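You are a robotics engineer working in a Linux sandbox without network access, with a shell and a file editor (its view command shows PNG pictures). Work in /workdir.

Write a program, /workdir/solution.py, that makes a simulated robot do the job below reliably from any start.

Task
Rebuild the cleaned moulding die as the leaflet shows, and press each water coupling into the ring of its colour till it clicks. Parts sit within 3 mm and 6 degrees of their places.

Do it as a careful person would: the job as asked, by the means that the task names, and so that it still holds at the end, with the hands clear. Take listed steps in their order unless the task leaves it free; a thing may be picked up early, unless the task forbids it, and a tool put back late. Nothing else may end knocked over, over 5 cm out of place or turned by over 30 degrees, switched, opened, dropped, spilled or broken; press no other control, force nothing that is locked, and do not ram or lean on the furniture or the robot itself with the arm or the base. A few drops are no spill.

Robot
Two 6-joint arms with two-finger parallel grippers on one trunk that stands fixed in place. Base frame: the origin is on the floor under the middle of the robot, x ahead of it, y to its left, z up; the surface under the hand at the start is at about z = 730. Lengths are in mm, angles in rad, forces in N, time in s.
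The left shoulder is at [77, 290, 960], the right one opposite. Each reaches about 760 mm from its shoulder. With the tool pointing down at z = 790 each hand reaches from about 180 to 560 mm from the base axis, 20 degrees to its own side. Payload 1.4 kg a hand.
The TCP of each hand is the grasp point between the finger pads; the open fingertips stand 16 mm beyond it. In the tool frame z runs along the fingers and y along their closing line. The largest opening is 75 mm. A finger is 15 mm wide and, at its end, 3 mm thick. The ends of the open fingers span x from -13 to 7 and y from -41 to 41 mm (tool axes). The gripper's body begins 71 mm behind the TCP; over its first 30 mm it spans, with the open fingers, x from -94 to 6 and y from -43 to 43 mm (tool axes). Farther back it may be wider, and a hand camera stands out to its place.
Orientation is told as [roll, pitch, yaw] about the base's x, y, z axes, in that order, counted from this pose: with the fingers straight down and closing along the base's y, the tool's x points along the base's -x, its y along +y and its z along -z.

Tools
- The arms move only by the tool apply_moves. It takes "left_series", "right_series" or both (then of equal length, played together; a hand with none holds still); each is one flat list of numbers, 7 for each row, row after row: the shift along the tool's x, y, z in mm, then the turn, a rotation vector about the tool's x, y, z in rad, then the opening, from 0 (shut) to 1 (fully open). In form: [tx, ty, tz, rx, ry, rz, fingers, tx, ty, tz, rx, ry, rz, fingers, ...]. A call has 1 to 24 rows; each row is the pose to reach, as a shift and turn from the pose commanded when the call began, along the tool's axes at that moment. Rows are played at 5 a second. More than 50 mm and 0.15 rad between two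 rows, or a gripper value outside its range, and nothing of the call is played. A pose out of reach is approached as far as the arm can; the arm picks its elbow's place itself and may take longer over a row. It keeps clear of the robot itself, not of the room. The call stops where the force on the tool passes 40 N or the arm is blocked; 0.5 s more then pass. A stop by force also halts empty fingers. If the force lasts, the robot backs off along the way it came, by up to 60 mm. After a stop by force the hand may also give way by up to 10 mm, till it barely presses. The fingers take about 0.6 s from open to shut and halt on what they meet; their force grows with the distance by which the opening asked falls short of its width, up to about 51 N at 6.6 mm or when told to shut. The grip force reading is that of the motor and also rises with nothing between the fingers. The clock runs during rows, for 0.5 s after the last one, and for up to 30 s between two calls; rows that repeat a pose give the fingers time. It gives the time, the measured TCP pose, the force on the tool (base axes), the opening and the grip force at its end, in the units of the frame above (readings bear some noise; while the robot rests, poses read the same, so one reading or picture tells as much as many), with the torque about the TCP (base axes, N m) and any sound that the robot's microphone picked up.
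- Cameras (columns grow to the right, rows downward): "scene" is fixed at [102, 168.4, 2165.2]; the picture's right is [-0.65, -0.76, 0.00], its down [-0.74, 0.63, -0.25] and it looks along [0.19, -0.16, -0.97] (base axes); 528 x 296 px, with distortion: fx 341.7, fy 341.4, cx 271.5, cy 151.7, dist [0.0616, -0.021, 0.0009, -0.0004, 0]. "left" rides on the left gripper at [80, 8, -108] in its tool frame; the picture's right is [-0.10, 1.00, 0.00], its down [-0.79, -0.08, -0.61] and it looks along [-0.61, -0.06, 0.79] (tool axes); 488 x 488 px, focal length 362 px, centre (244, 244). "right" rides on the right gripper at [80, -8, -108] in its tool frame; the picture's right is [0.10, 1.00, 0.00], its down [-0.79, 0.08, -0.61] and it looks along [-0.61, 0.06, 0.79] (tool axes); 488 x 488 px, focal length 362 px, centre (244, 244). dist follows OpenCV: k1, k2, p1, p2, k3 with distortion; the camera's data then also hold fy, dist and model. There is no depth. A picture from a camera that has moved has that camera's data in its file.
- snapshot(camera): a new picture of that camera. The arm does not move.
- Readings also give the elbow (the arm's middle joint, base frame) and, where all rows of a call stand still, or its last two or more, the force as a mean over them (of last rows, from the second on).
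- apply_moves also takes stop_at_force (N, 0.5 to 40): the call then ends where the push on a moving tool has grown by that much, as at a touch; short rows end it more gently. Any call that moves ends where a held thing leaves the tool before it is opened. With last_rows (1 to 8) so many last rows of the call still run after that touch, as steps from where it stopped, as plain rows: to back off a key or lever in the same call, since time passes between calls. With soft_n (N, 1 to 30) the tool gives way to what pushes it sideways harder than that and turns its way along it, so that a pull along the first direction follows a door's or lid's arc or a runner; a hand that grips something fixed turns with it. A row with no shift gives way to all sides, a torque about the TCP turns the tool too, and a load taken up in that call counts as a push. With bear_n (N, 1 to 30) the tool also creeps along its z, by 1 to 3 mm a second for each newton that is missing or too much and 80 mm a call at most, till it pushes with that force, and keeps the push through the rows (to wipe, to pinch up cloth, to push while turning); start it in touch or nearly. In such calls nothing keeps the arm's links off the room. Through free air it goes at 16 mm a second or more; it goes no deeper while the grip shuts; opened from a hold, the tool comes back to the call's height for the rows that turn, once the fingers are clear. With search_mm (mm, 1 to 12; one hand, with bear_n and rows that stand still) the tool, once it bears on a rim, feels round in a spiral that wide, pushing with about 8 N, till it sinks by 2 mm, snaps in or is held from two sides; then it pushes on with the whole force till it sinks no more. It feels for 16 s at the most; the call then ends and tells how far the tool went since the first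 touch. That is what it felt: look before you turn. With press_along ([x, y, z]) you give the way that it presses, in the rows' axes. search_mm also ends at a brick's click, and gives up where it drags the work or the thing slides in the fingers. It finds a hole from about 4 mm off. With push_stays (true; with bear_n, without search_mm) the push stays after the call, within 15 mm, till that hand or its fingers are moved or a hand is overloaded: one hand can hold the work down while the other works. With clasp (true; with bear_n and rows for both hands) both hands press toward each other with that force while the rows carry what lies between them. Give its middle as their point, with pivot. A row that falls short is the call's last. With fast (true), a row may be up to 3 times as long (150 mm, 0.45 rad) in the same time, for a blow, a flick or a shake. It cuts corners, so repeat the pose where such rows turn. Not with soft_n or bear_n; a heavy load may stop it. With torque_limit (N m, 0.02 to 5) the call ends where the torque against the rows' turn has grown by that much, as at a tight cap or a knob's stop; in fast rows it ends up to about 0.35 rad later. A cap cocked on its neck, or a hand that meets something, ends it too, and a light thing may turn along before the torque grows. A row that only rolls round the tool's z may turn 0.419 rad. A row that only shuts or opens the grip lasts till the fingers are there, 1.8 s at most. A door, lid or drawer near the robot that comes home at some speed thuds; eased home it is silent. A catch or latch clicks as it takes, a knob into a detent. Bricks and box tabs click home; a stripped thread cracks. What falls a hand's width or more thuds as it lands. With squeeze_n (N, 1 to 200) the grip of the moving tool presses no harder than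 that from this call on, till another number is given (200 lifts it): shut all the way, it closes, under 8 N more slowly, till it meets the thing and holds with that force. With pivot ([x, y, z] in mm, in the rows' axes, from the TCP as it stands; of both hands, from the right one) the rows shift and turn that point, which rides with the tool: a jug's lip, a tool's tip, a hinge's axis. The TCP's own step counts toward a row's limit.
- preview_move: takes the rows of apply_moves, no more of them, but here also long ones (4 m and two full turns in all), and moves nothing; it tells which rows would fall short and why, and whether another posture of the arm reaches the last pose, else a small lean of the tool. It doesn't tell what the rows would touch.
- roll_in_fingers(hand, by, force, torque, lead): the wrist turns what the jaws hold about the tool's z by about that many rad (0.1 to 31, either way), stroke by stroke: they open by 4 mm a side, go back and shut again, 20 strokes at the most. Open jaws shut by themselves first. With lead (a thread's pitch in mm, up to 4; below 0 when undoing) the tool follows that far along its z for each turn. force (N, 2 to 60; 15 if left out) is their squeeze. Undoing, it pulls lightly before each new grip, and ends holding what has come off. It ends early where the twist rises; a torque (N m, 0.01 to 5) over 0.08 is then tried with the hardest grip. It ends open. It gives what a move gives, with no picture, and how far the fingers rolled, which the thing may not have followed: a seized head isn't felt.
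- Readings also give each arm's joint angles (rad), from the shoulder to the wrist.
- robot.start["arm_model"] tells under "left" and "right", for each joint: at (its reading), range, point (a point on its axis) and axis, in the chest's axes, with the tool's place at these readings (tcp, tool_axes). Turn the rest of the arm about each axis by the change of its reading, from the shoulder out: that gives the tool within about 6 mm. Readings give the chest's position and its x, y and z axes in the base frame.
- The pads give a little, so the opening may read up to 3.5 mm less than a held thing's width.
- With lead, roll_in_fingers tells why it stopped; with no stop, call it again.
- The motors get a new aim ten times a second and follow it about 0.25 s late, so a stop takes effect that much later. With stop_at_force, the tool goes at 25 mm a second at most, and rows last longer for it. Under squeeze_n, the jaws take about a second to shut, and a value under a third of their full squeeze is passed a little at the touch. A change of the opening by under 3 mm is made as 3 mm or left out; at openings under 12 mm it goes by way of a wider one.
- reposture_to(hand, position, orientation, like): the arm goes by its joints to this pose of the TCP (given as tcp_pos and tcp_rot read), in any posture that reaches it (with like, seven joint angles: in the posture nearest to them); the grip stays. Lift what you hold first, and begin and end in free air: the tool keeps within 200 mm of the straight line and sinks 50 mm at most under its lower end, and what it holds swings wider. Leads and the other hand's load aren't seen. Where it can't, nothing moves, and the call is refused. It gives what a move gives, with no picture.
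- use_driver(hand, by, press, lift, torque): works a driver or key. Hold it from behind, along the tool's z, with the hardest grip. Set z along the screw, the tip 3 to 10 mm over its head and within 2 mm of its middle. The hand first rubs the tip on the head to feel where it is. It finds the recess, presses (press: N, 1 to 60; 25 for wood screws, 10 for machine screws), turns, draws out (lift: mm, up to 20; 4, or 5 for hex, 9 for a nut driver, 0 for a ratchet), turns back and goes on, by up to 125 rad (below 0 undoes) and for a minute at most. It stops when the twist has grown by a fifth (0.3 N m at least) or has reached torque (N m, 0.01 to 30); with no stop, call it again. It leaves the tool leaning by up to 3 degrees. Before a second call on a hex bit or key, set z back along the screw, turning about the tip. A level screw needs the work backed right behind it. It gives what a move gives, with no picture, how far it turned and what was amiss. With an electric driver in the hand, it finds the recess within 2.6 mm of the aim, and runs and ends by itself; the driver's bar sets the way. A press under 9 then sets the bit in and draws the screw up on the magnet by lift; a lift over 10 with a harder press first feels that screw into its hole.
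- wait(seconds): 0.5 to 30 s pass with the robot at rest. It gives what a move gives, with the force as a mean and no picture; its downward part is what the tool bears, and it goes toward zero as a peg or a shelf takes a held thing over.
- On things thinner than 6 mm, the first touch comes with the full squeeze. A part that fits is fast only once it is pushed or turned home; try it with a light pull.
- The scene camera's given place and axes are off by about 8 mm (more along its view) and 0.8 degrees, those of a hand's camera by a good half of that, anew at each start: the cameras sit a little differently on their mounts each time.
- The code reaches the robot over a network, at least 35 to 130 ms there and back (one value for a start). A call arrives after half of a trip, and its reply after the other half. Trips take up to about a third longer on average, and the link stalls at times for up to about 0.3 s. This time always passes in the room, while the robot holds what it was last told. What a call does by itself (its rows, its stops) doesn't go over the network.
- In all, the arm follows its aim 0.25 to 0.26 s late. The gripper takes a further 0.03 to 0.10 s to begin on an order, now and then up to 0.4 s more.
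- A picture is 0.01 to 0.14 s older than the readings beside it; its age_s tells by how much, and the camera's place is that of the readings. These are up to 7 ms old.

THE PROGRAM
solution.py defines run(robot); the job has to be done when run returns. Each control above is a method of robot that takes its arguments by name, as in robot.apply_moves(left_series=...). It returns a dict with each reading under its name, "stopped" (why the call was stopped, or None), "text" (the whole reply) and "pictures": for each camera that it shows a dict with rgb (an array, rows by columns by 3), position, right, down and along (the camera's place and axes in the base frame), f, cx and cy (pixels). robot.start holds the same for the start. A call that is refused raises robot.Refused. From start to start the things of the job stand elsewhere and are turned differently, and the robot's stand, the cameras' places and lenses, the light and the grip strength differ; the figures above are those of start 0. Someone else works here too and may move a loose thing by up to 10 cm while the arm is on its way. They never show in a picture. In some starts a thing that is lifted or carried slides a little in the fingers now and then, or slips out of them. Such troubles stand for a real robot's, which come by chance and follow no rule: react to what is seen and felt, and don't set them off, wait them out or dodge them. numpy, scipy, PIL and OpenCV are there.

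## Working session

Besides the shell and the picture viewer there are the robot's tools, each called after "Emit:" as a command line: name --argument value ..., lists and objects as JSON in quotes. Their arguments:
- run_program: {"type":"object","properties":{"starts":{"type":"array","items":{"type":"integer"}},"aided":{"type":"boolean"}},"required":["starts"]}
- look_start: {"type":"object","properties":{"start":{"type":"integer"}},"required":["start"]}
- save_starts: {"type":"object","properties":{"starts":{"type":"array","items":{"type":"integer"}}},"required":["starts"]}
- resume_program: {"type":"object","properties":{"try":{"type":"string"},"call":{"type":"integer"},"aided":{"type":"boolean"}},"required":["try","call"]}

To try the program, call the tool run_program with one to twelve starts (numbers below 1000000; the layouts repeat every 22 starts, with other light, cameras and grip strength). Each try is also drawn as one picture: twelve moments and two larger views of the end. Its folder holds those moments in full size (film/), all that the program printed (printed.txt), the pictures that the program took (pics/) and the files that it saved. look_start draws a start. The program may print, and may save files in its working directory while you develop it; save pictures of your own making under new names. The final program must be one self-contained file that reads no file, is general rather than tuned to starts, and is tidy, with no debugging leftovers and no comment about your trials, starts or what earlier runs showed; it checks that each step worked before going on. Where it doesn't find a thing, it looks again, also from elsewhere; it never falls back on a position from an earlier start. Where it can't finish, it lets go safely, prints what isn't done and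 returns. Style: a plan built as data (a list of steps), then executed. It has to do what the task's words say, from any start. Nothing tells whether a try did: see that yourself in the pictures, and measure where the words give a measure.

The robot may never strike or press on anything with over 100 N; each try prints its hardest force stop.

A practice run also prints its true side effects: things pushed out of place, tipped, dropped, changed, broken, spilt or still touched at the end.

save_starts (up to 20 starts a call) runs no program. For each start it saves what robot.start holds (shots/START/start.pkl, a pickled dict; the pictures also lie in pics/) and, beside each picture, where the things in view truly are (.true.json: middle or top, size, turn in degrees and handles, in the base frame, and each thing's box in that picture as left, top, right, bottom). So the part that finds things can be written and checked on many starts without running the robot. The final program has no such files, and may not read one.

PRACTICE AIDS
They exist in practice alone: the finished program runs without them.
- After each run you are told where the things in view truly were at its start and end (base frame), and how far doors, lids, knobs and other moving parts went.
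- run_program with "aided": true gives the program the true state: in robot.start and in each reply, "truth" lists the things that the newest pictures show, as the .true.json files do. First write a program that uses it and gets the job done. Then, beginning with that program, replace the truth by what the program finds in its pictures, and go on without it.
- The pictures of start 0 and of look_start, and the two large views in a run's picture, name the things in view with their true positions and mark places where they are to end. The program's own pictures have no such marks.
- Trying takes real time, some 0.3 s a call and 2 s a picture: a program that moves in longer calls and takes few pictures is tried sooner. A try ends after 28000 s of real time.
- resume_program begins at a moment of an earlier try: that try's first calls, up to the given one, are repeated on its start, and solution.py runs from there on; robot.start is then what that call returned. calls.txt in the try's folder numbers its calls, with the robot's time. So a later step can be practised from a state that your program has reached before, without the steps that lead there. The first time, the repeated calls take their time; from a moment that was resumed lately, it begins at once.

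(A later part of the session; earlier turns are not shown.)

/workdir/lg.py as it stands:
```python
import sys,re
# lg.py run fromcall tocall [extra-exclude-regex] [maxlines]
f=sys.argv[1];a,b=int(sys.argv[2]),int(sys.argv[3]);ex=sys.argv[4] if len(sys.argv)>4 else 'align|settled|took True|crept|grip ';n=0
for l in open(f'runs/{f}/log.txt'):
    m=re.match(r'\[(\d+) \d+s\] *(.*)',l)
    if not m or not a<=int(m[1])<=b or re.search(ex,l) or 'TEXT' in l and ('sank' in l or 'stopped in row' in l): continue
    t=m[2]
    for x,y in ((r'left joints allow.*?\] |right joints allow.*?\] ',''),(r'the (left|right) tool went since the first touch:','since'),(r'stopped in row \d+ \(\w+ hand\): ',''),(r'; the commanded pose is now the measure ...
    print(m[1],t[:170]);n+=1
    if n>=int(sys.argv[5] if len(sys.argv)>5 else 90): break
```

```bash
cd /workdir && cat src/i_look.py src/j_grips.py src/k_bench.py; cat dev_tail.py dv.py
```

```text
# ---------------------------------------------------------- where to look from

def viewpoints(arm, targets, distances, heights, leans=(-0.25, 0.0, 0.25, 0.5), rolls=(0.0,), room=25):
    """Tool frames in reach and clear of things that put one of the targets before the fingertips."""
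    targets = np.atleast_2d(targets)
    index, distance, yaw, lean, roll = combinations(np.arange(len(targets)), distances, np.linspace(-1.5, 1.5, 9), leans, rolls)
    axes, mount = tool_axes(arm.radial(targets[index]) + yaw, lean, roll), arm.cal.mount()
    spot = mount[:3, 3] + distance[:, None] * (mount[:3, :3] @ unit([0, -0.28, 1]))
    tools = frame(axes, targets[index] - (axes @ spot[..., None])[..., 0])
    tools = tools[arm.can_reach(tools, 0.1)]
    return tools[heights.headroom(apply(tools, hand_points(OPENING, mount)[::3])) > room]


def sight(arm, tools, points, heights):
    """For each frame and point: how sharply the camera would see it, and from which direction."""
    cameras = tools @ arm.cal.mount()
    local = apply(inv(cameras), points)
    rays = cameras[:, None, :3, 3] - points
    sharp = (sample(arm.lens.free(arm.cal.mount(), OPENING), arm.lens.project(local * [1.08, 1.08, 1])) > 0) * (local[..., 2] > 60)
    rays, distance = unit(rays), norm(rays)
    for along in (6, 14, 24, 36, 50, 70, 95):
        passing = points + along * rays
        sharp = sharp * (passing[..., 2] > heights.at(passing))
    return sharp * np.clip(rays[..., 2] * 2.5 - 0.5, 0, 1) * 250 / np.maximum(distance, 200), rays


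def tour(arm, tools, points, heights, count, earlier=()):
    """Yields frames, one after the other, that add most to seeing the points from many sides."""
    sharp, rays = sight(arm, tools, points, heights)
    worth = sharp.copy()

    def discount(seen, directions):
        alike = np.exp(((rays * directions).sum(-1) - 1) / 0.09)
        worth[:] *= 1 - np.minimum(seen, 1) * (0.35 + 0.6 * alike)

    for view in earlier:
        discount(view.sees(points) * 250 / norm(view.eye - points), unit(view.eye - points))
    for _ in range(min(count, len(tools))):
        travel = np.abs(arm.cal.joints(tools) - arm.posture).max(1)
        best = np.argmax(worth.sum(1) * (1 - 0.06 * travel))
        yield tools[best]
        discount(sharp[best], rays[best])
        worth[best] = 0


# --------------------------------------------------------- choosing the grips
# Risks are rough numbers that add up; 1 is about as bad as two more moves of a part.

class Grips:
    """Ways to hold a part: its frames in tool axes, each with its width and its risk."""

    def __init__(self, poses, widths, risks):
        self.poses, self.widths, self.risks = np.asarray(poses), np.asarray(widths), np.asarray(risks)


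def held_poses(shape):
    """Frames of a shape between the fingers."""
    swings = about(EY, np.arange(48) * np.pi / 24)
    if isinstance(shape, Box):
        faces = np.concatenate([about(EZ, [0, np.pi / 2]), about(EX, [np.pi / 2, -np.pi / 2])])
        k, face, x, z = combinations(np.arange(0, 48, 2), np.arange(4), np.arange(-7, 10, 4), np.arange(6, 23, 2.5))
        return frame(swings[k] @ DOWN @ faces[face], np.c_[x, 0 * x, z])
    depths = np.array([13.2, 11.5, 10, 7.5, 4.5])
    k, level, z = combinations(np.arange(-18, 19), steps(3 - shape.half[2], shape.half[2] - 2, 3.5), depths)
    sideways = frame(swings[k] @ DOWN, np.c_[0 * z + 0.5, 0 * z, z]) @ frame(p=-level[:, None] * EZ)
    endways = [frame(turn(side * EX * np.pi / 2) @ turn(EZ * np.pi / 2), [0.5, 0, z]) for side in (-1, 1) for z in depths]
    return np.concatenate([sideways, endways])


@functools.cache
def grips_of(shape):
    """The grips in which the pads bear well on a shape."""
    skin, found = shape.skin(1.3 if isinstance(shape, Turned) else 2.5), []
    for pose in held_poses(shape):
        x, y, z = (points := apply(pose, skin)).T
        between = (x < FINGER_FRONT + 1.5) & (z < FINGER_TIP + 1.5) & (x > finger_back(z) - 1.5)
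        width = 2 * np.abs(y[between]).max(initial=0)
        bite = np.min([6.7 - x, 14.1 - z, x + np.minimum(12 - z / 2, 9), z + 15], 0)
        touched = (np.abs(y) > width / 2 - 0.3) & (bite > 0)
        if touched.sum() > 3 and width < 60 and z.min() > -45:
            span = norm(points[touched].std(0) * [1, 0, 1])
            offset = points[touched].mean(0) * [1, 0, 1] - pose[:3, 3]
            risk = (2.5 * np.exp(-min(bite[touched].max(), 5.5) / 1.3) + 1.5 * np.exp(-span / 1.3)
                    + 0.03 * norm(cross(offset, pose[:3, 2])) + 0.004 * norm(offset))
            if risk < 0.9:
                found.append((pose, width, risk))
    return Grips(*zip(*found))


def levelled(pose):
    """A round part's pose, spun so that its y axis is level."""
    axis = pose[:3, 2]
    side = unit(cross(EZ, axis) if abs(axis[2]) < 0.9999 else cross(axis, EX))
    return frame(np.c_[cross(side, axis), side, axis], pose[:3, 3])


class Place:
    """Where a part rests, depth mm deep in a hole, and the poses in which a hand may have it there.

    From a slack hole a part may be let go aslant: it rights itself.
    """

    def __init__(self, shape, pose, depth=0.0, risk=0.0, spins=48, slack=False, click=False):
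        self.shape, self.pose, self.depth, self.slack, self.click = shape, pose, depth, slack, click
        self.mouth, self.tight = pose[2, 3] - shape.half[2] + depth, depth > 0 and not slack
        origin, spins = (pose, 2) if isinstance(shape, Box) else (levelled(pose), spins)
        spin, tilt = combinations(np.arange(spins) * 2 * np.pi / spins, [0, 0.13, 0.26] if slack else [0])
        mouth = frame(p=(depth - shape.half[2]) * EZ)
        aslant = shifted(mouth @ frame(about(EY, tilt)), shape.half[0] * tilt[:, None] * EZ) @ inv(mouth)
        self.poses, self.risks, self.exact = origin @ frame(about(EZ, spin)) @ aslant, risk + 1.2 * tilt, tilt == 0

    def putting(self, grips):
        """What putting a part here adds to the risk; a leaning hand's camera sees a tight hole badly."""
        lean = np.arccos(np.clip(-slants(self.poses, grips)[2], -1, 1))
        blind = np.where(lean < 0.7, 0, np.inf if self.click else 1.5)
        return self.risks[:, None] + self.tight * (2.5 * np.maximum(lean - 0.3, 0) + blind)


class Room:
    """What a hand has to keep clear of: fixed things, and loose ones, which fall at a touch."""

    RADII = (0, 2, 4, 7, 11)
    WEIGHTS = np.array([0.1, 0.35, 0.12, 0.04, 0.0, 1.0, 1.3, 0.6, 0.2, 0.05])
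    SOFTNESS = np.repeat([1.0, 2.5], 5)

    def __init__(self, fixed, loose):
        self.heights = fixed.plus(loose)
        maps = fixed, Heights(np.full_like(fixed.cells, 3 * TABLE)).plus(loose)
        self.cells = np.stack([heights.grown(r).cells.ravel() for heights in maps for r in self.RADII], -1)

    def headroom(self, tools, points):
        """For each frame and each map: how far the lowest of the points is above what stands near it."""
        rows = np.float32(shifted(tools, np.r_[0.5 - Heights.CORNER, 0])[:, :3].transpose(1, 2, 0))
        x, y, z = np.float32(np.c_[points, np.ones(len(points))]) @ rows
        under = self.cells.take(x.astype(np.int32) * np.int32(Heights.SIZE[1]) + y.astype(np.int32), 0, mode="clip")
        return np.subtract(z[..., None], under, out=under).min(0)

    def risk(self, headroom):
        risk = np.exp(-np.maximum(headroom, 0) / self.SOFTNESS) @ self.WEIGHTS
        return np.where(headroom[..., [0, 5]].min(-1) < 0, np.inf, risk)


def way_out(tools):
    """The direction nearest to straight up in which the open fingers slide off a part."""
    closing = tools[..., :3, 1]
    return unit(EZ - closing * closing[..., 2:])


def slants(poses, grips):
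    """For each pose of a part and each grip: how steeply the tool's x, y and z axes rise."""
    return [poses[:, 2, :3] @ grips.poses[:, axis, :3].T for axis in range(3)]


def rate(arm, poses, grips, room, plays=(5,)):
    """For each pose of a part and each grip: the risk of having the hand there, and the best play of the fingers."""
    risks, best_play = np.full((2, len(poses), len(grips.poses)), np.inf)
    back, roll, up = slants(poses, grips)
    pairs, body = np.argwhere((up < -0.36) & (np.abs(roll) < 0.45) & (back < 0.6)), body_points(arm.cal.mount())
    for chunk in np.array_split(pairs, len(pairs) // 2000 + 1):
        tools = poses[chunk[:, 0]] @ inv(grips.poses[chunk[:, 1]])
        keep = room.headroom(tools, np.vstack([[0, 0, 12], body[::7] - 4 * EZ]))[:, 0] > 0
        keep[keep] = arm.can_reach(tools[keep], 0.03)
        keep[keep] = arm.can_reach(shifted(tools[keep], 45 * EZ), 0.02)
        (i, k), tools = chunk[keep].T, tools[keep]

        def fingers(play, lift=0):
            aside, above = tools[:, :3, 1] * (grips.widths[k, None] / 2 + play), lift * way_out(tools)
            return np.minimum(*[room.headroom(shifted(tools, side * aside + above), FINGER * [1, side, 1])
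                                for side in (-1, 1)])

        shut, lifts = room.headroom(tools, body) - 4, [0]
        if len(plays) > 1:
            shut, lifts = np.minimum(shut, fingers(0)), [0, 15]
        options = [room.risk(np.min([shut] + [fingers(play, lift) for lift in lifts], 0)) + 2 * np.exp(-play / 1.6)
                   for play in plays]
        posture = 0.6 * np.exp((0.03 - arm.cal.margin(tools)) / 0.06) + 0.6 * (1 + up[i, k]) + 2 * roll[i, k] ** 2
        risks[i, k], best_play[i, k] = np.min(options, 0) + posture, np.array(plays)[np.argmin(options, 0)]
    return risks, best_play


def resting_turns(shape):
    """The ways in which a shape may be laid down between two grips."""
    if isinstance(shape, Turned):
        return turn(EY * np.pi / 2)[None]
    return np.concatenate([about(EX, np.arange(3) * np.pi / 2), turn(EY * np.pi / 2)[None]])


def stages(shape, parts):
    """Free places where a part can wait: on the mat before the die, or in a hole."""
    x, y, heading, k = combinations([-165, -125], np.arange(-150, 151, 60), np.arange(24) * np.pi / 12,
                                    np.arange(len(resting_turns(shape))))
    poses = frame(about(EZ, heading) @ resting_turns(shape)[k], np.c_[x, y, 0 * x])
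    poses = shifted(poses, (MAT - apply(poses, shape.corners)[..., 2].min(1))[:, None] * EZ)
    places = [Place(shape, pose, risk=0.1 if pose[0, 3] > -150 else 0.2, spins=2) for pose in poses]
    if isinstance(shape, Turned):
        stem = shape.z[shape.r.argmax()] + shape.half[2]
        places += [Place(shape, frame(p=[-150, y, MAT + shape.half[2]]), risk=0.8, spins=24) for y in range(-150, 151, 60)]
        places += [Place(shape, frame(p=[-56, y, shape.half[2]]), risk=1.3, spins=24) for y in (-54, 54)]
        places += [Place(shape, pose, min(stem, 12), 0.3, 24) for pose in racked(shape)]
        places += [Place(shape, frame(p=[x, y, shape.half[2] - stem]), stem, 0.1, 24, slack=True)
                   for x, y, r in PILLAR_HOLES if shape.r[1] + 1.5 < r < shape.r.max() - 1]
    return [place for place in places if all(part.distance(place.pose[:3, 3]) > shape.half[0] + 22 for part in parts)]


@dataclass
class Move:
    """One carry of a part: by which arm, in which grip, from which frame of the tool and to which place."""

    part: Thing
    arm: Arm
    held: np.ndarray
    width: float
    play: float
    tool: np.ndarray
    place: Place
    risk: float


CARRY = 0.5


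def picks_of(arms, part, room):
    """For each arm, pose and grip: the risk of picking a part, and the best play of the fingers."""
    grips, poses = grips_of(part.shape), Place(part.shape, part.pose).poses
    risks, plays = zip(*[rate(arm, poses, grips, room, (3, 5.5, 9)) for arm in arms])
    return np.array(risks) + grips.risks, np.array(plays)


def first_move(arms, part, goals, between, room):
    """The first of the least risky series of carries that brings a part to one of the goals, or None."""
    grips, places, (picks, plays) = grips_of(part.shape), goals + between, picks_of(arms, part, room)
    if np.isinf(picks.min()):
        return None
    poses, extra, exact = joined([(place.poses, place.putting(grips), place.exact) for place in places])
    firsts = np.cumsum([0] + [len(place.poses) for place in places[:-1]])
    takes, puts = [], []
    for arm in arms:
        risks = rate(arm, poses, grips, room)[0]
        takes.append(np.minimum.reduceat(np.where(exact[:, None], risks, np.inf), firsts) + grips.risks + CARRY)
        puts.append(np.minimum.reduceat(risks + extra, firsts))
    takes, puts = np.array(takes), np.array(puts)
    rest = np.r_[np.zeros(len(goals)), np.full(len(between), np.inf)]
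    for _ in range(3):
        rest = np.minimum(rest, (takes + (puts + rest[:, None]).min(1, keepdims=True)).min((0, 2)))
    onward = puts + rest[:, None]
    total = picks + onward.min(1)[:, None] + CARRY
    a, i, k = np.unravel_index(total.argmin(), total.shape)
    if np.isinf(total[a, i, k]):
        return None
    tool = Place(part.shape, part.pose).poses[i] @ inv(grips.poses[k])
    return Move(part, arms[a], grips.poses[k], grips.widths[k], plays[a, i, k], tool, places[onward[a, :, k].argmin()],
                total[a, i, k])


# ------------------------------------------------------ keeping track of things

class Bench:
    """What is known of the things on the bench."""

    def __init__(self, names):
        self.names, self.furniture, self.loose, self.fitted = names, [], [], []
        self.ground = Heights.table().plus([BOARD, DIE] + RACKS)

    def parts(self, without=None):
        return [part for part in self.loose + self.fitted if part is not without]

    def things(self, without=None):
        return [DIE] + RACKS + self.furniture + self.parts(without)

    def heights(self, without=None):
        return self.ground.plus(self.parts(without))

    def room(self, *without):
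        return Room(self.ground.plus(self.fitted), [part for part in self.loose if part not in without])

    def missing(self):
        """The names of the parts whose places are not known."""
        return list((Counter(self.names) - Counter(part.name for part in self.loose + self.fitted)).elements())

    def search(self, views, low, high, lost=None):
        """Checks the loose parts in a region against new views, and seeks those that are missing."""
        for part in [part for part in self.loose if (low < part.middle[:2]).all() and (part.middle[:2] < high).all()]:
            others, trial = self.things(part), Thing(part.shape, part.pose)
            count, share, _ = fit_thing(trial, best_views(views, part, others, 5), others, (3, 2), [1, 1, 1, 0.02, 0.02, 0.04])
            if 0 < share < 0.45 and count / share > 80:
                self.loose.remove(part)
        if self.missing():
            search = Search(views, self.things(), low, high)
            self.loose += [part for part in search.find(self.missing(), lost) if part.merit > 0.5]

    def align(self, view, roughly, blockers):
        """Sets a view's camera right by the landmarks in it: (points matched, covariance)."""
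        guess = view.camera
< truncated lines 296-345 >
...thing, view, others, turns, shifts, spread):
    """A fit from the thing's pose, and one from the best of a scan: each (pose, share of edges seen)."""
    fits = []
    for pose in (thing.pose, scan(thing, [view], others, turns, shifts)):
        trial = Thing(thing.shape, pose)
        count, share, _ = fit_thing(trial, [view], others, (5, 4, 3, 2, 2), spread)
        fits.append((trial.pose, share * min(1, count / 30)))
    return fits


class Load:
    """A part in a hand: its frame in tool axes, and the width at which it is held."""

    def __init__(self, part, held, width):
        self.part, self.held, self.width = part, held, width

    @property
    def points(self):
        return apply(self.held, self.part.shape.skin(6.0))

    @property
    def tip(self):
        return apply(self.held, -self.part.shape.half[2] * EZ)

    def measure(self, arm, view):
        """Corrects how the part sits between the fingers, as far as a view shows it clearly."""
        mount = arm.cal.mount()
        close = View(view.rgb, arm.lens, mount, arm.lens.free(mount, arm.gap, True))
        across = unit(cross(EY, self.held[:3, 3] - close.eye))
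        near, far = two_fits(Thing(self.part.shape, self.held), close, [], about(EY, steps(-0.3, 0.3, 0.05)),
                             steps(-7, 7, 0.7)[:, None] * across, [0.6, 0.4, 0.6, 0.005, 0.012, 0.005])
        held, share = far if far[1] > max(near[1] + 0.15, 0.62) else near
        if share > 0.58:
            self.held = held


# ===== dev tail
import pickle,time,glob,traceback,re
np.set_printoptions(precision=1,suppress=True,linewidth=200,formatter=dict(float=lambda x:f'{x:.1f}'))
LOG=open('log.txt','w');SHEET=[];RECS=[];ST=dict(call=0,t=0,pic=0,tag='',job=None,step=0,truth=None);T0=time.time()
_print=print
def print(*a,**k): _print(*a,**k) if k else note('PRINT',*a)
def note(*a): print(f"[{ST['call']} {ST['t']:.0f}s]",*a,file=LOG,flush=True)
class Spy:
    def __init__(s,r): s.r=r;s.start=r.start;s.Refused=r.Refused
    def __getattr__(s,n):
        def f(**k):
            if time.time()-T0>LIMIT: raise TimeoutError('LIMIT')
            ST['call']+=1;r=getattr(s.r,n)(**k);ST['t']=r.get('time',ST['t'])
            if n=='snapshot': ST['pic']=ST['call'];ST['truth']=r.get('truth')
            t=r['text']
            if n=='preview_move':
                if 'fall short' in t: note('PREVIEW',t[:260].replace('\n',' '))
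            elif r.get('stopped') or re.search('heard|reach|crack',t): note('TEXT',n,r.get('stopped'),'|',' '.join(l for l in t.split('\n') if not re.match('(left|right)_|chest|time',l))[:300])
            ST['last']=r if n!='preview_move' and n!='snapshot' else ST.get('last')
            return r
        return f
def _crop(v,c,size,k):
    z=unit(c-v.eye);x=unit(cross(z,v.camera[:3,1]));y=cross(z,x);t=(np.arange(int(size*k))-size*k/2)/k
    im=cv2.remap(v.rgb,v.project(c+t[None,:,None]*x+t[:,None,None]*y).astype(np.float32),None,cv2.INTER_CUBIC)
    return (255*(im/255.)**.7).astype(np.uint8),lambda Q:np.c_[(d:=(Q-v.eye)*(norm(c-v.eye)/((Q-v.eye)@z))[:,None])@x,d@y]*k+size*k/2
def shot(thing,view,text):
    size=max(60,2.6*thing.shape.reach);im,to=_crop(view,thing.middle,size,160/size);im=cv2.resize(im,(160,160))
    for p in np.rint(to(thing.outline(view.eye)[0][::2])).astype(int):
        if 0<=p[0]<160 and 0<=p[1]<160: im[p[1],p[0]]=(0,255,0)
    cv2.putText(im,text,(2,11),0,.38,(255,255,0));SHEET.append(im)
def wrapf(owner,name,after=None,before=None):
    f=owner[name] if isinstance(owner,dict) else getattr(owner,name)
    def g(*a,**k):
        b=before(*a,**k) if before else None
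        r=f(*a,**k)
        if after: after(r,b,*a,**k)
        return r
    if isinstance(owner,dict): owner[name]=g
    else: setattr(owner,name,g)
def die_at():
    d=np.mean([inv(a.cal.foot(a.cal.x))[:2,3] for a in ST['job'].arms],0);return np.r_[np.round((d-[28,20])/50)*50+[28,20],773]
def versus(name,pose):
    T=[(norm(np.array(t['centre'])-die_at()-pose[:3,3]),i) for i,t in enumerate(ST['truth'] or []) if t['name']==name]
    if not T: return ''
    t=ST['truth'][min(T)[1]];e=pose[:3,3]-(np.array(t['centre'])-die_at());h=unit(-ST['job'].active.tool[:3,0]*[1,1,0])
    return f"ERR {np.array([e@h,e@cross(EZ,h),e[2]])} tilt {np.degrees(np.arccos(np.clip(pose[2,2],-1,1))):.0f}/{t['tilt']}"
def _bf(r,b,thing,view,*a):
    name=next(n for n,s in SHAPES.items() if s is thing.shape);W=ST['job'].active.tool@r[0] if ST['tag']=='hand' else r[0]
    d=difference(r[0],thing.pose);note('  fit',ST['tag'],'pic',ST['pic'],f'share {r[1]:.2f}','d',d[:3],np.degrees(d[3:]),'at',r[0][:3,3],versus(name,W));shot(Thing(thing.shape,r[0]),view,f"{ST['pic']} {ST['tag']} {r[1]:.2f}")
    RECS.append(dict(tag=ST['tag'],pic=ST['pic'],camera=view.camera,prior=thing.pose,fit=r[0],share=r[1],name=next(n for n,s in SHAPES.items() if s is thing.shape),side=ST['job'].active.side,gap=ST['job'].active.gap,mount=ST['job'].active.cal.mount(),truth=ST['truth'],tool=ST['job'].active.tool,die=die_at()))
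wrapf(globals(),'two_fits',lambda r,*a:_bf((r[1] if r[1][1]>max(r[0][1]+.15,.62) else r[0]) if ST['tag']=='hand' else max(r,key=lambda f:f[1]),*a))
for _o,_n,_t in ((Bench,'confirm','see'),(Load,'measure','hand')): wrapf(_o,_n,before=lambda *a,_t=_t,**k:ST.update(tag=_t))
wrapf(Bench,'align',lambda r,b,s,v,rough,bl:ST['job'].explored and note('  align',rough,r[0],'moved',apply(v.camera@inv(b),g:=v.ground([244,200],0) if v.eye[2]>40 else v.eye)-g),lambda s,v,*a:v.camera)
wrapf(Arm,'creep',lambda r,b,s,tool,p,*a,**k:note('  crept',*a,*k,'to',tool[:3,3],r,'miss',s.miss(p),'calls',ST['call']-b,'F',s.reading('wrist_force')),lambda *a,**k:ST['call'])
wrapf(Arm,'grip',lambda r,b,s,o,*a,**k:note('  grip',round(o,1),'gap',s.gap,'N',s.reading('grip_force'),'miss',s.miss(TIPS) if hasattr(s,'miss') else ''))
wrapf(Arm,'settle',lambda r,b,s,tool,p:note('  settled',s.miss(p),'calls',ST['call']-b),lambda *a,**k:ST['call'])
wrapf(Arm,'bear',lambda r,b,s,f,*a:f<0 and note('  bear',round(f,1),'miss',s.miss(s.point),'F',s.reading('wrist_force')))
wrapf(Job,'lift',lambda r,b,s,arm,load:r or note('  STUCK'))
wrapf(Arm,'go',lambda r,*a,**k:r or note('  NO ROUTE',a[2][:3,3]))
wrapf(Job,'enter',lambda r,b,s,arm,load,tool,place:note('  enter','tip xy off',(apply(arm.tool,load.tip)-apply(tool,load.tip))[:2],'depth',round(place.mouth-apply(arm.tool,load.tip)[2],1),'F',arm.reading('wrist_force')))
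wrapf(Job,'take',lambda r,*a:note(' took',bool(r)),lambda s,m:note(' TAKE',m.part.name,m.part.middle,f"up{m.part.pose[2,2]:.2f} {m.arm.side} risk {m.risk:.2f} lean {np.arcsin(-m.tool[2,0]):+.2f} roll {m.tool[2,1]:+.2f} w{m.width:.0f}+{m.play:.0f} held",m.held[:3,3],'->',m.place.pose[:3,3],round(m.place.pose[2,2])))
wrapf(Job,'bring',lambda r,b,s,arm,load,place:note('  brought',r[0].pose[:3,3],f'lean {np.arcsin(-r[1][2,0]):+.2f}','early',round((r[1]@load.held)[2,3]-r[0].pose[2,3],1)))
wrapf(Job,'search_near',lambda r,b,s,arm,lost:note(' SEARCHED',lost.name,lost.middle,'new',[(p.name,p.middle.round(1).tolist(),round(float(p.pose[2,2]),2),round(float(p.merit),2)) for p in s.bench.loose if p not in b],'missing',s.bench.missing()),lambda s,*a:list(s.bench.loose))
def dump(job):
    T=lambda L:[(t.name,t.pose,2*t.shape.half) for t in L];b=job.bench
    return dict(step=ST['step'],call=ST['call'],t=ST['t'],loose=T(b.loose),fitted=T(b.fitted),furn=T(b.furniture),active=job.active and job.active.side,start={k:v for k,v in ST['start'].items()},
        arms=[dict(cal={k:v for k,v in vars(a.cal).items() if k!='chain'},gain=a.lens.gain,**{k:v for k,v in vars(a).items() if k not in('robot','cal','chain','lens','reply')}) for a in job.arms])
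def restore(robot,c):
    now=robot.start;robot.start=c['start'];ST['start']=c['start'];job=Job(robot);b=job.bench;b.furniture=[Thing(Box(z,'grey'),p,n) for n,p,z in c['furn']];b.ground=b.ground.plus(b.furniture)
    b.loose,b.fitted=([Thing(SHAPES[n],p,n) for n,p,z in c[k]] for k in('loose','fitted'));job.explored=True;job.active=None
    for a,d in zip(job.arms,c['arms']):
        d=dict(d);vars(a.cal).update(d.pop('cal'));a.lens.gain=d.pop('gain');d.pop('lags',0);vars(a).update(d);a.reply=now if 'left_tcp_pos' in now else robot.wait(seconds=.5)
        if a.side==c['active']: job.active=a
    ST.update(step=c['step'],call=c['call']);return job
def run(robot):
    ST['id']=SIG.get(tuple(np.round(robot.start['right_tcp_pos'],1))) if 'right_tcp_pos' in robot.start else None;only=ONLY.get(ST['id'],ONLY.get('else')) if isinstance(ONLY,dict) else ONLY
    robot=Spy(robot);res=[]
    try:
        if RESUME: job=ST['job']=restore(robot,pickle.load(open(RESUME,'rb')))
        else:
            ST['start']=dict(robot.start);job=ST['job']=Job(robot);job.survey()
            note('found',len(job.bench.loose),[(p.name,p.middle.round().tolist(),round(float(p.merit),2)) for p in job.bench.loose if p.merit<.66],'real',round(time.time()-T0))
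        for i,step in enumerate(PLAN):
            if i<ST['step'] or only and i not in only: continue
            ST['step']=i;pickle.dump(dump(job),open(f"ck{i}_{ST['call']}.pkl",'wb'));note('STEP',i,step.name,step.x,step.y,'real',round(time.time()-T0))
            d=job.fit(step);res.append('+' if d else f'[{i}]');note('RESULT',d)
        job.park()
    except Exception:
        note(traceback.format_exc());_print(traceback.format_exc()[-400:])
    _print(''.join(res),'real',round(time.time()-T0),'cpu',round(time.process_time()),'MB',__import__('resource').getrusage(0).ru_maxrss//1024)
    S=SHEET+[np.zeros((160,160,3),np.uint8)]*(-len(SHEET)%10)
    for k in range(0,len(S),60): cv2.imwrite(f'sheet{k//60}.jpg',np.vstack([np.hstack(S[i:i+10]) for i in range(k,min(k+60,len(S)),10)])[...,::-1])
    pickle.dump(RECS,open('recs.pkl','wb'))
import glob as _g
for _f in sorted(_g.glob('/workdir/src/[a-w]_*.py')): exec(compile(open(_f).read(),_f,'exec'))
import pickle,tl,time,sys
from tl import save
np.set_printoptions(precision=3,suppress=True,linewidth=170)
def proj(T,P,f=361.6): d=apply(inv(T),P);return 244+f*d[...,:2]/d[...,2:]
def tile(ims,n):
    ims=list(ims);ims+=[ims[0]*0]*(-len(ims)%n);return np.vstack([np.hstack(ims[i:i+n]) for i in range(0,len(ims),n)])
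def survey_of(s):
    S=pickle.load(open(sorted(_g.glob(f'/workdir/runs/*_start{s}/survey.pkl'))[-1],'rb'));V=[];LL={k:Lens(S['start']['pictures'][k]) for k in ('left','right')}
    for v in S['views']:
        lens=LL[v['side']];w=View(v['rgb'],lens,v['camera'],lens.free(v['mount'],v['gap']));w.side=v['side'];w.tag=v['tag'];V.append(w)
    S['cals']={}
    for side,(b,x,n) in S['cal'].items():
        c=Calibration(Chain(S['start'],side),n,b);c.x=x;S['cals'][side]=c
    d=np.mean([inv(c.foot(c.x))[:2,3] for c in S['cals'].values()],0);die=np.round((d-[28,20])/50)*50+[28,20];S['die']=die;S['d']=d
    for t in S['truth']: t['p']=np.array(t['centre'],float)-[die[0],die[1],773]
    return S,V
def mosaic(V,z,x0,x1,y0,y1,k):
    xs=np.arange(x1,x0,-1/k);O=[];N=[]
    for i in range(0,len(xs),60):
        X,Y=np.meshgrid(xs[i:i+60],np.arange(y1,y0,-1/k),indexing='ij');P=np.stack([X,Y,0*X+z],-1).astype(np.float32);A=[];n=0
        for v in V:
            px=v.project(P).astype(np.float32);im=cv2.remap(v.rgb,px,None,cv2.INTER_LINEAR);ok=(cv2.remap(v.free,px,None,cv2.INTER_LINEAR)>254)&(unit(v.eye-P)[...,2]>.55);im[~ok]=255;A.append(im);n=n+ok
        A=np.sort(np.array(A),0);O.append(np.take_along_axis(A,(np.maximum(n-1,0)//2)[None,...,None],0)[0]*(n>0)[...,None].astype(np.uint8));N.append(n)
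    return np.vstack(O),np.vstack(N)
def crop(v,c,size=50,k=5,up=None):
    "view re-aimed at c; size mm across"
    z=unit(c-v.eye);u=EZ if up is None else up;x=unit(cross(z,u));y=cross(z,x);t=(np.arange(size*k)-size*k/2)/k
    P=c+t[None,:,None]*x+t[:,None,None]*y
    im=cv2.remap(v.rgb,v.project(P).astype(np.float32),None,cv2.INTER_CUBIC)
    def to(Q):
        d=Q-v.eye;d=d*(norm(c-v.eye)/(d@z))[:,None];return np.c_[d@x,d@y]*k+size*k/2
    return im,to
def dots(im,px,col=(0,255,0)):
    for p in np.rint(px).astype(int):
        if 0<=p[0]<im.shape[1]-1 and 0<=p[1]<im.shape[0]-1: im[p[1]:p[1]+2,p[0]:p[0]+2]=col
    return im
def bright(im,g=.7): return (255*(im/255.)**g).astype(np.uint8)
def survey(s):
    S,V=survey_of(s);C,X=pickle.load(open(f'/workdir/cache/cam{s}.pkl','rb'))
    for v,c in zip(V,C): v.camera=c
    for k in X: balance([v for v in V if v.side==k])
    for k in X: S['cals'][k].x=X[k]
    S['truth']=[t for t in S['truth'] if any(k in t['name'] for k in ('insert','pin','pillar','lock b','sprue','coupling'))]
    return S,V
def true_pose(t,flip=0):
    return t['p']
def truth(s): return [Thing(SHAPES[n],p,n) for n,p in pickle.load(open(f'/workdir/cache/true{s}.pkl','rb'))]
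def furniture(s): return [Thing(Box(z,'grey'),p,n) for n,z,p in pickle.load(open('/workdir/cache/furn.pkl','rb'))[s]]

def found(s): return [Thing(SHAPES[n],p,n) for n,p in pickle.load(open(f'/workdir/cache/found{s}.pkl','rb'))]
COL={"copper insert":(230,120,60),"brass insert":(220,200,60),"steel insert":(190,190,200),"lock block":(90,60,90),"sprue bush":(255,230,120),"blue water coupling":(60,110,255),"red water coupling":(255,50,50),"guide pillar":(160,255,160),"thick guide pillar":(40,200,40),"tall core pin":(255,0,255),"short core pin":(255,255,255)}
def plan_view(things,furn,k=.7):
    H=Heights.table().plus([BOARD,DIE]+RACKS+furn);im=np.repeat(np.clip((H.cells-TABLE)*2+30,0,130)[...,None],3,2).astype(np.uint8)
    for t in things:
        m=Heights.table().plus([t]).cells>TABLE+.5;im[m]=COL[t.name]
    im=im[90:620,170:1260][::-1,::-1];return cv2.resize(im,None,fx=k,fy=k,interpolation=cv2.INTER_AREA)
def mkarms(s):
    S,V=survey(s);R=type('R',(),{'start':S['start']})();arms=[]
    for side in ('left','right'):
        a=Arm(R,side,S['cals'][side].base);a.cal=S['cals'][side];arms.append(a)
    return arms
SEATS=[("copper insert",0,60,0,15),("steel insert",0,0,0,15),("brass insert",0,-60,0,15)]+[("short core pin",-12,y,16.5,15) for y in (60,0,-60)]+[("tall core pin",12,y,23.5,15) for y in (60,0,-60)]+[("lock block",0,y,0,15) for y in (108,-108)]+[("sprue bush",-54,0,-2.5,18)]+[(c+" water coupling",x,y,7,12) for c,x,y in RINGS]+[(("thick " if r>8 else "")+"guide pillar",x,y,16,20) for x,y,r in PILLAR_HOLES]
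def desc(m):
    z=m.tool[:3,2];return f"{m.arm.side[0]} r{m.risk:.2f} lean{np.arcsin(-m.tool[2,0]):+.2f} roll{m.tool[2,1]:+.2f} w{m.width:.0f}+{m.play:.0f} ->{m.place.pose[:3,3].round(0).astype(int).tolist()}{'^' if m.place.pose[2,2]>.9 else '_'}"

def restore(path):
    c=pickle.load(open(path,'rb'));robot=type('R',(),{'start':c['start']})();job=Job(robot);b=job.bench
    b.furniture=[Thing(Box(z,'grey'),p,n) for n,p,z in c['furn']];b.ground=b.ground.plus(b.furniture)
    b.loose,b.fitted=([Thing(SHAPES[n],p,n) for n,p,z in c[k]] for k in('loose','fitted'));job.explored=True;job.active=None
    for a,d in zip(job.arms,c['arms']):
        d=dict(d);vars(a.cal).update(d.pop('cal'));a.lens.gain=d.pop('gain');vars(a).update(d)
    return job
```

```bash
cd /workdir && sed -n 36,100p src/k_bench.py; cat ed.py; for s in 0 5 17 1 3 4 7 10; do echo "== $s"; cat runs/024_start$s/printed.txt | tail -8 | cut -c1-200; done
```

```text
            search = Search(views, self.things(), low, high)
            self.loose += [part for part in search.find(self.missing(), lost) if part.merit > 0.5]

    def align(self, view, roughly, blockers):
        """Sets a view's camera right by the landmarks in it: (points matched, covariance)."""
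        guess = view.camera
        reaches, spread = ((8, 6, 4, 3, 2, 2), (3.0, 0.01)) if roughly else ((3, 2, 2), (0.7, 0.002))
        count, share, covariance = align_camera(view, landmarks([part.middle for part in self.fitted]), reaches, spread, blockers)
        if count > 60 and share > 0.55:
            return count, covariance
        view.camera = guess
        return 0, None

    def look(self, arm, load=None):
        """Takes a picture, and corrects the arm's calibration by it."""
        arm.cal.local = np.eye(4)
        view, blockers = arm.look(), self.things(load and load.part)
        if load:
            self.align(view, True, blockers + [Thing(load.part.shape, arm.tool @ load.held)])
        else:
            count, covariance = self.align(view, True, blockers)
            if count:
                arm.cal.learn(*view.readings, view.camera, covariance)
            if count < 150:
                view.camera = arm.tool @ arm.cal.mount()
                self.align(view, False, blockers)
        arm.cal.local = view.camera @ inv(arm.tool @ arm.cal.mount())
        return view

    def confirm(self, part, view, place=None):
        """Whether a view shows a loose part about where it should be; if so, its pose is set right."""
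        if place and place.tight:
            turns, shifts, spread = np.eye(3)[None], steps(-1, place.depth, 0.7)[:, None] * EZ, [0.4, 0.4, 2, 0.01, 0.01, 0.02]
        else:
            upright = isinstance(part.shape, Turned) and part.pose[2, 2] > 0.995
            x, y = combinations(steps(-7, 7, 1), steps(-7, 7, 1))
            turns, shifts = about(EZ, [0] if upright else steps(-0.3, 0.3, 0.075)), np.c_[x, y, 0 * x]
            spread = [4, 4, 0.4, 0.012, 0.012, 0.1]
        seen, share = max(two_fits(part, view, self.things(part), turns, shifts, spread), key=lambda fit: fit[1])
        if share > 0.55:
            part.pose = seen
        return share > 0.55

    def accept(self, name, seat):
        """Whether a part of this name sits at a seat; it then counts as fitted."""
        for part in self.loose:
            off = part.middle - seat.pose[:3, 3]
            if part.name == name and norm(off[:2]) < 2.2 and off[2] < 2 and part.pose[2, 2] > 0.996:
                self.loose.remove(part)
                self.fitted.append(part)
                part.pose = shifted(part.pose, -off[2] * EZ)
                return True
        return False


def two_fits(thing, view, others, turns, shifts, spread):
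    """A fit from the thing's pose, and one from the best of a scan: each (pose, share of edges seen)."""
    fits = []
    for pose in (thing.pose, scan(thing, [view], others, turns, shifts)):
        trial = Thing(thing.shape, pose)
        count, share, _ = fit_thing(trial, [view], others, (5, 4, 3, 2, 2), spread)
        fits.append((trial.pose, share * min(1, count / 30)))
    return fits


def sub(f,a,b,n=1):
    f=f if '.' in f else __import__('glob').glob(f'/workdir/src/{f}*.py')[0]
    s=open(f).read();assert s.count(a)>=1,(f,a);open(f,'w').write(s.replace(a,b) if n==0 else s.replace(a,b,n))
def cut(f,a,b,new):
    "replace from the start of a up to (not including) b"
    f=f if '.' in f else __import__('glob').glob(f'/workdir/src/{f}*.py')[0]
    s=open(f).read();i=s.index(a);j=s.index(b,i+1) if b else len(s);open(f,'w').write(s[:i]+new+s[j:])
== 0
 1.5 if looked else 0.15)
                  ~~~~~~~~~~~~~~~^^^^^^^^^^^^^^^^^^^^^^^^^^^^^^^^^^^^^^^^^^^^^^^^^^^^^^^^^^^^^^^^^^^^
  File "solution.py", line 1962, in choose_put
    heights = [0] if place.click else [0, 1.5, 3] + [5, 8] * (place.depth > 0)
                                                    ~~~~~~~^~~~~~~~~~~~~~~~~~~
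TypeError: can't multiply sequence by non-int of type 'numpy.bool'

++++++++++++ real 1401 cpu 114 MB 375
== 5
 1.5 if looked else 0.15)
                  ~~~~~~~~~~~~~~~^^^^^^^^^^^^^^^^^^^^^^^^^^^^^^^^^^^^^^^^^^^^^^^^^^^^^^^^^^^^^^^^^^^^
  File "solution.py", line 1962, in choose_put
    heights = [0] if place.click else [0, 1.5, 3] + [5, 8] * (place.depth > 0)
                                                    ~~~~~~~^~~~~~~~~~~~~~~~~~~
TypeError: can't multiply sequence by non-int of type 'numpy.bool'

++++++++++++ real 1546 cpu 133 MB 402
== 17
 1.5 if looked else 0.15)
                  ~~~~~~~~~~~~~~~^^^^^^^^^^^^^^^^^^^^^^^^^^^^^^^^^^^^^^^^^^^^^^^^^^^^^^^^^^^^^^^^^^^^
  File "solution.py", line 1962, in choose_put
    heights = [0] if place.click else [0, 1.5, 3] + [5, 8] * (place.depth > 0)
                                                    ~~~~~~~^~~~~~~~~~~~~~~~~~~
TypeError: can't multiply sequence by non-int of type 'numpy.bool'

++++++++++++ real 961 cpu 99 MB 391
== 1
 1.5 if looked else 0.15)
                  ~~~~~~~~~~~~~~~^^^^^^^^^^^^^^^^^^^^^^^^^^^^^^^^^^^^^^^^^^^^^^^^^^^^^^^^^^^^^^^^^^^^
  File "solution.py", line 1962, in choose_put
    heights = [0] if place.click else [0, 1.5, 3] + [5, 8] * (place.depth > 0)
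                                                    ~~~~~~~^~~~~~~~~~~~~~~~~~~
TypeError: can't multiply sequence by non-int of type 'numpy.bool'

++++++++[8]+++ real 1844 cpu 234 MB 421
== 3
 1.5 if looked else 0.15)
                  ~~~~~~~~~~~~~~~^^^^^^^^^^^^^^^^^^^^^^^^^^^^^^^^^^^^^^^^^^^^^^^^^^^^^^^^^^^^^^^^^^^^
  File "solution.py", line 1962, in choose_put
    heights = [0] if place.click else [0, 1.5, 3] + [5, 8] * (place.depth > 0)
                                                    ~~~~~~~^~~~~~~~~~~~~~~~~~~
TypeError: can't multiply sequence by non-int of type 'numpy.bool'

+++[3][4][5]++[8]++ real 4231 cpu 442 MB 844
== 4
    self.reply = self.robot.apply_moves(**self.rows(commands[:count]))
                 ~~~~~~~~~~~~~~~~~~~~~~^^^^^^^^^^^^^^^^^^^^^^^^^^^^^^^
  File "solution.py", line 2178, in f
    if time.time()-T0>LIMIT: raise TimeoutError('LIMIT')
                             ^^^^^^^^^^^^^^^^^^^^^^^^^^^
TimeoutError: LIMIT

+++[3]++ real 4501 cpu 232 MB 808
== 7
 1.5 if looked else 0.15)
                  ~~~~~~~~~~~~~~~^^^^^^^^^^^^^^^^^^^^^^^^^^^^^^^^^^^^^^^^^^^^^^^^^^^^^^^^^^^^^^^^^^^^
  File "solution.py", line 1962, in choose_put
    heights = [0] if place.click else [0, 1.5, 3] + [5, 8] * (place.depth > 0)
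                                                    ~~~~~~~^~~~~~~~~~~~~~~~~~~
TypeError: can't multiply sequence by non-int of type 'numpy.bool'

++[2][3][4][5][6][7][8]+++ real 3120 cpu 549 MB 844
== 10
 1.5 if looked else 0.15)
                  ~~~~~~~~~~~~~~~^^^^^^^^^^^^^^^^^^^^^^^^^^^^^^^^^^^^^^^^^^^^^^^^^^^^^^^^^^^^^^^^^^^^
  File "solution.py", line 1962, in choose_put
    heights = [0] if place.click else [0, 1.5, 3] + [5, 8] * (place.depth > 0)
                                                    ~~~~~~~^~~~~~~~~~~~~~~~~~~
TypeError: can't multiply sequence by non-int of type 'numpy.bool'

+++++[5]++++++ real 2040 cpu 435 MB 744
```

```bash
cd /workdir && grep -n "STEP\|RESULT" runs/024_start4/log.txt | cut -c1-100; python3 lg.py 024_start4 0 900 '' 1 ; python3 lg.py 024_start4 0 600 'align|settled|took True|crept|grip ' 70
```

```text
2:[153 205s] STEP 0 copper insert 0 60 real 208
22:[193 289s] RESULT True
23:[193 289s] STEP 1 steel insert 0 0 real 271
81:[319 526s] RESULT True
82:[319 526s] STEP 2 brass insert 0 -60 real 506
108:[388 618s] RESULT True
109:[388 618s] STEP 3 short core pin -12 -60 real 577
1357:[3655 4728s] RESULT False
1358:[3655 4728s] STEP 4 short core pin -12 0 real 4363
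1378:[3692 4788s] RESULT True
1379:[3692 4788s] STEP 5 short core pin -12 60 real 4412
1399:[3729 4847s] RESULT True
1400:[3729 4847s] STEP 6 tall core pin 12 -60 real 4460
1417:    d=job.fit(step);res.append('+' if d else f'[{i}]');note('RESULT',d)
153 found 20 [('blueC', [72, -234, -16], 0.63)] real 208
153 STEP 0 copper insert 0 60 real 208
153 TAKE copper insert [-99.9 209.9 -19.9] up1.00 left risk 0.76 lean -0.00 roll +0.00 w44+9 held [1 0 21] -> [0 60 -1] 1
160 fit see 0.90 d [0 -0.8 -0.5] at [-99.9 209.1 -20.5] ERR [0.9 0.1 -0.5] tilt 1/0
179 fit hand 0.91 d [-0.1 0.2 0.1] at [0.9 0.2 20.9] ERR [0.2 0.6 -0.7] tilt 0/1
182 fit hand 0.90 d [0 0 0] at [0.9 0.2 20.9] ERR [0.3 0.6 -0.2] tilt 0/1
182 brought [0 60 -1] lean +0.01 early 0
189 enter [0.8 -1] depth 14.8 F [0.4 0.4 -5.4]
193 fit see 0.89 d [-0.2 -0.3 -0.9] at [-0.2 59.7 -1.9] ERR [0.3 -0.2 -0.9] tilt 1/0
193 RESULT True
193 STEP 1 steel insert 0 0 real 271
193 TAKE steel insert [139.5 257 -21.8] up0.97 left risk 1.97 lean +0.56 roll -0.08 w44+9 held [9 0 13.5] -> [-125 90 -20] 1
198 fit see 0.25 d [7 -7.1 0.2] at [146.5 249.9 -21.6] ERR [-46.1 -44.5 6.4] tilt 13/0
223 SEARCHED steel insert [139.5 257 -21.8] new [('steel insert', [206.4, 275.8, -27.9], 1, 0.65), ('shortP', [155.5, 376.3, -37], 0.02, 0.61)] missing []
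223 took
223 TAKE steel insert [206.4 275.8 -27.9] up1.00 left risk 2.09 lean +0.79 roll +0.00 w44+9 held [9 0 16] -> [-125 90 -20] 1
228 fit see 0.83 d [0.4 -0.5 0] at [206.8 275.3 -28] ERR [1.9 0.1 0] tilt 0/0
248 fit hand 0.98 d [0.5 0.2 -0.1] at [9.1 0.2 16.2] ERR [0 0.3 0.1] tilt 1/2
251 brought [-125 90 -20] lean +0.77 early 0
260 fit see 0.91 d [0 -0.4 -0.1] at [-125 89.6 -20.1] ERR [1.4 -0.1 -0.1] tilt 0/0
260 TAKE steel insert [-125 89.6 -20.1] up1.00 left risk 0.79 lean -0.00 roll -0.01 w44+9 held [1 0 21] -> [0 0 -1] 1
264 fit see 0.94 d [0.2 0.7 0] at [-124.8 90.3 -20.1] ERR [0.2 -0.7 -0.1] tilt 1/0
283 fit hand 0.83 d [0 0.1 0.4] at [1.1 0.1 21.3] ERR [0 0.3 -1] tilt 1/1
288 fit hand 0.88 d [0 0.1 0] at [1.1 0.2 21.3] ERR [0.4 0.6 -0.7] tilt 0/1
288 brought [0 0 -1] lean +0.02 early 0
315 enter [-0.9 0.2] depth 17.3 F [-1.8 0.4 -0.4]
319 fit see 0.83 d [0.3 -0.1 -0.7] at [0.3 -0.1 -1.7] ERR [1.1 0.3 -0.7] tilt 0/0
319 RESULT True
319 STEP 2 brass insert 0 -60 real 506
319 TAKE brass insert [47.2 426.3 -21.1] up0.95 left risk 1.42 lean +0.05 roll -0.04 w44+9 held [-3 0 21] -> [0 -60 -1] 1
324 fit see 0.70 d [0.5 0.7 -0.3] at [47.8 427 -21.4] ERR [0.2 0.8 -0.4] tilt 18/18
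348 fit hand 0.75 d [-0.1 0.2 0.2] at [-3.6 0.2 20.9] ERR [-0.3 0.6 -0.7] tilt 1/2
351 fit hand 0.77 d [0 0 0] at [-3.6 0.2 20.8] ERR [0 0.2 -0.3] tilt 0/1
351 brought [0 -60 -1] lean -0.26 early 0
384 enter [-0.4 0.3] depth 16 F [-1.9 1.4 -4.3]
388 fit see 0.72 d [-0.3 0.6 -1.7] at [-0.3 -59.4 -2.7] ERR [0.6 0.3 -1.7] tilt 0/0
388 RESULT True
388 STEP 3 shortP -12 -60 real 577
388 TAKE shortP [-97.1 415 -18.5] up1.00 left risk 0.83 lean -0.00 roll +0.00 w12+9 held [0.5 0 17.5] -> [-12.1 -59.7 15.5] 1
392 fit see 0.78 d [0.3 0.7 0.1] at [-96.8 415.7 -18.4] ERR [0.5 -0.5 0.6] tilt 0/0
411 fit hand 0.59 d [-1.2 0.1 -0.8] at [0 0.1 16.4] ERR [-0.6 0.2 -0.2] tilt 0/0
415 fit hand 0.88 d [-0.1 0.2 -0.1] at [-0.1 0.2 16.3] ERR [-0.8 0.4 -0.4] tilt 0/0
415 brought [-12.1 -59.7 15.5] lean +0.00 early 0
421 bear -2.3 miss [-0.3 -0.4 -6.6] F [-1.3 2.2 5.8]
428 bear -2.3 miss [1.2 -0.8 -7] F [0.4 0.8 6]
435 bear -2.3 miss [-1.5 0.8 -7.3] F [-0.4 -0.2 4.5]
442 bear -2.3 miss [-0.1 -0.2 -7.2] F [-0.7 0.3 5.4]
459 bear -2.3 miss [-2.1 1.2 -6.7] F [-0.1 0.9 7.2]
466 bear -2.3 miss [-1 0.9 -6.8] F [0.1 0.5 5.6]
473 bear -2.3 miss [-0.7 0.2 -6.5] F [-1.2 2 6.3]
480 bear -2.3 miss [0.7 -1 -6.3] F [-0.8 0.7 6.2]
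481 PRINT the shortP does not go in
486 fit hand 0.74 d [-0.1 0.2 -0.1] at [-0.2 0.4 16.2] ERR [0 0.3 -0.2] tilt 1/1
489 fit hand 0.79 d [0.1 -0.2 0] at [-0.1 0.2 16.2] ERR [0 0 -0.3] tilt 0/1
489 brought [-12.1 -59.7 15.5] lean +0.00 early 0
495 bear -2.3 miss [0.2 0.4 -6.4] F [-0.4 -0.4 4.7]
502 bear -2.3 miss [-0.7 0.9 -6.7] F [0.9 0.9 6.6]
509 bear -2.3 miss [-0.5 0.1 -6.3] F [-2.3 0.6 4.4]
516 bear -2.3 miss [-0.7 0.3 -6.8] F [-1 1.2 4.8]
523 bear -2.3 miss [-2.5 1.4 -6.8] F [-1.1 0.3 7.2]
530 bear -2.3 miss [-2.7 1.8 -6.8] F [0.4 -0.4 5]
537 bear -2.3 miss [0.4 -0.5 -6.6] F [-1.5 1 5.2]
544 bear -2.3 miss [-1.5 -0.2 -6.5] F [-2.6 1.6 3.7]
545 PRINT the shortP does not go in
550 fit hand 0.74 d [0 -0.1 0.1] at [-0.1 0.2 16.3] ERR [-0.8 -0.4 -0.3] tilt 0/1
553 fit hand 0.82 d [-0.1 -0.1 0] at [-0.1 0.1 16.3] ERR [-0.3 -0.6 0.4] tilt 0/1
553 brought [-10 230 -17.5] lean +0.00 early 0
559 enter [0.4 0.7] depth 12.2 F [0.6 0.4 3.6]
563 fit see 0.87 d [-0.3 0.3 1.5] at [-10.3 230.3 -16] ERR [-0.8 0.1 2] tilt 0/0
563 TAKE shortP [-10.3 230.3 -16] up1.00 left risk 0.83 lean -0.00 roll +0.00 w12+9 held [0.5 0 17.5] -> [-12.1 -59.7 15.5] 1
```

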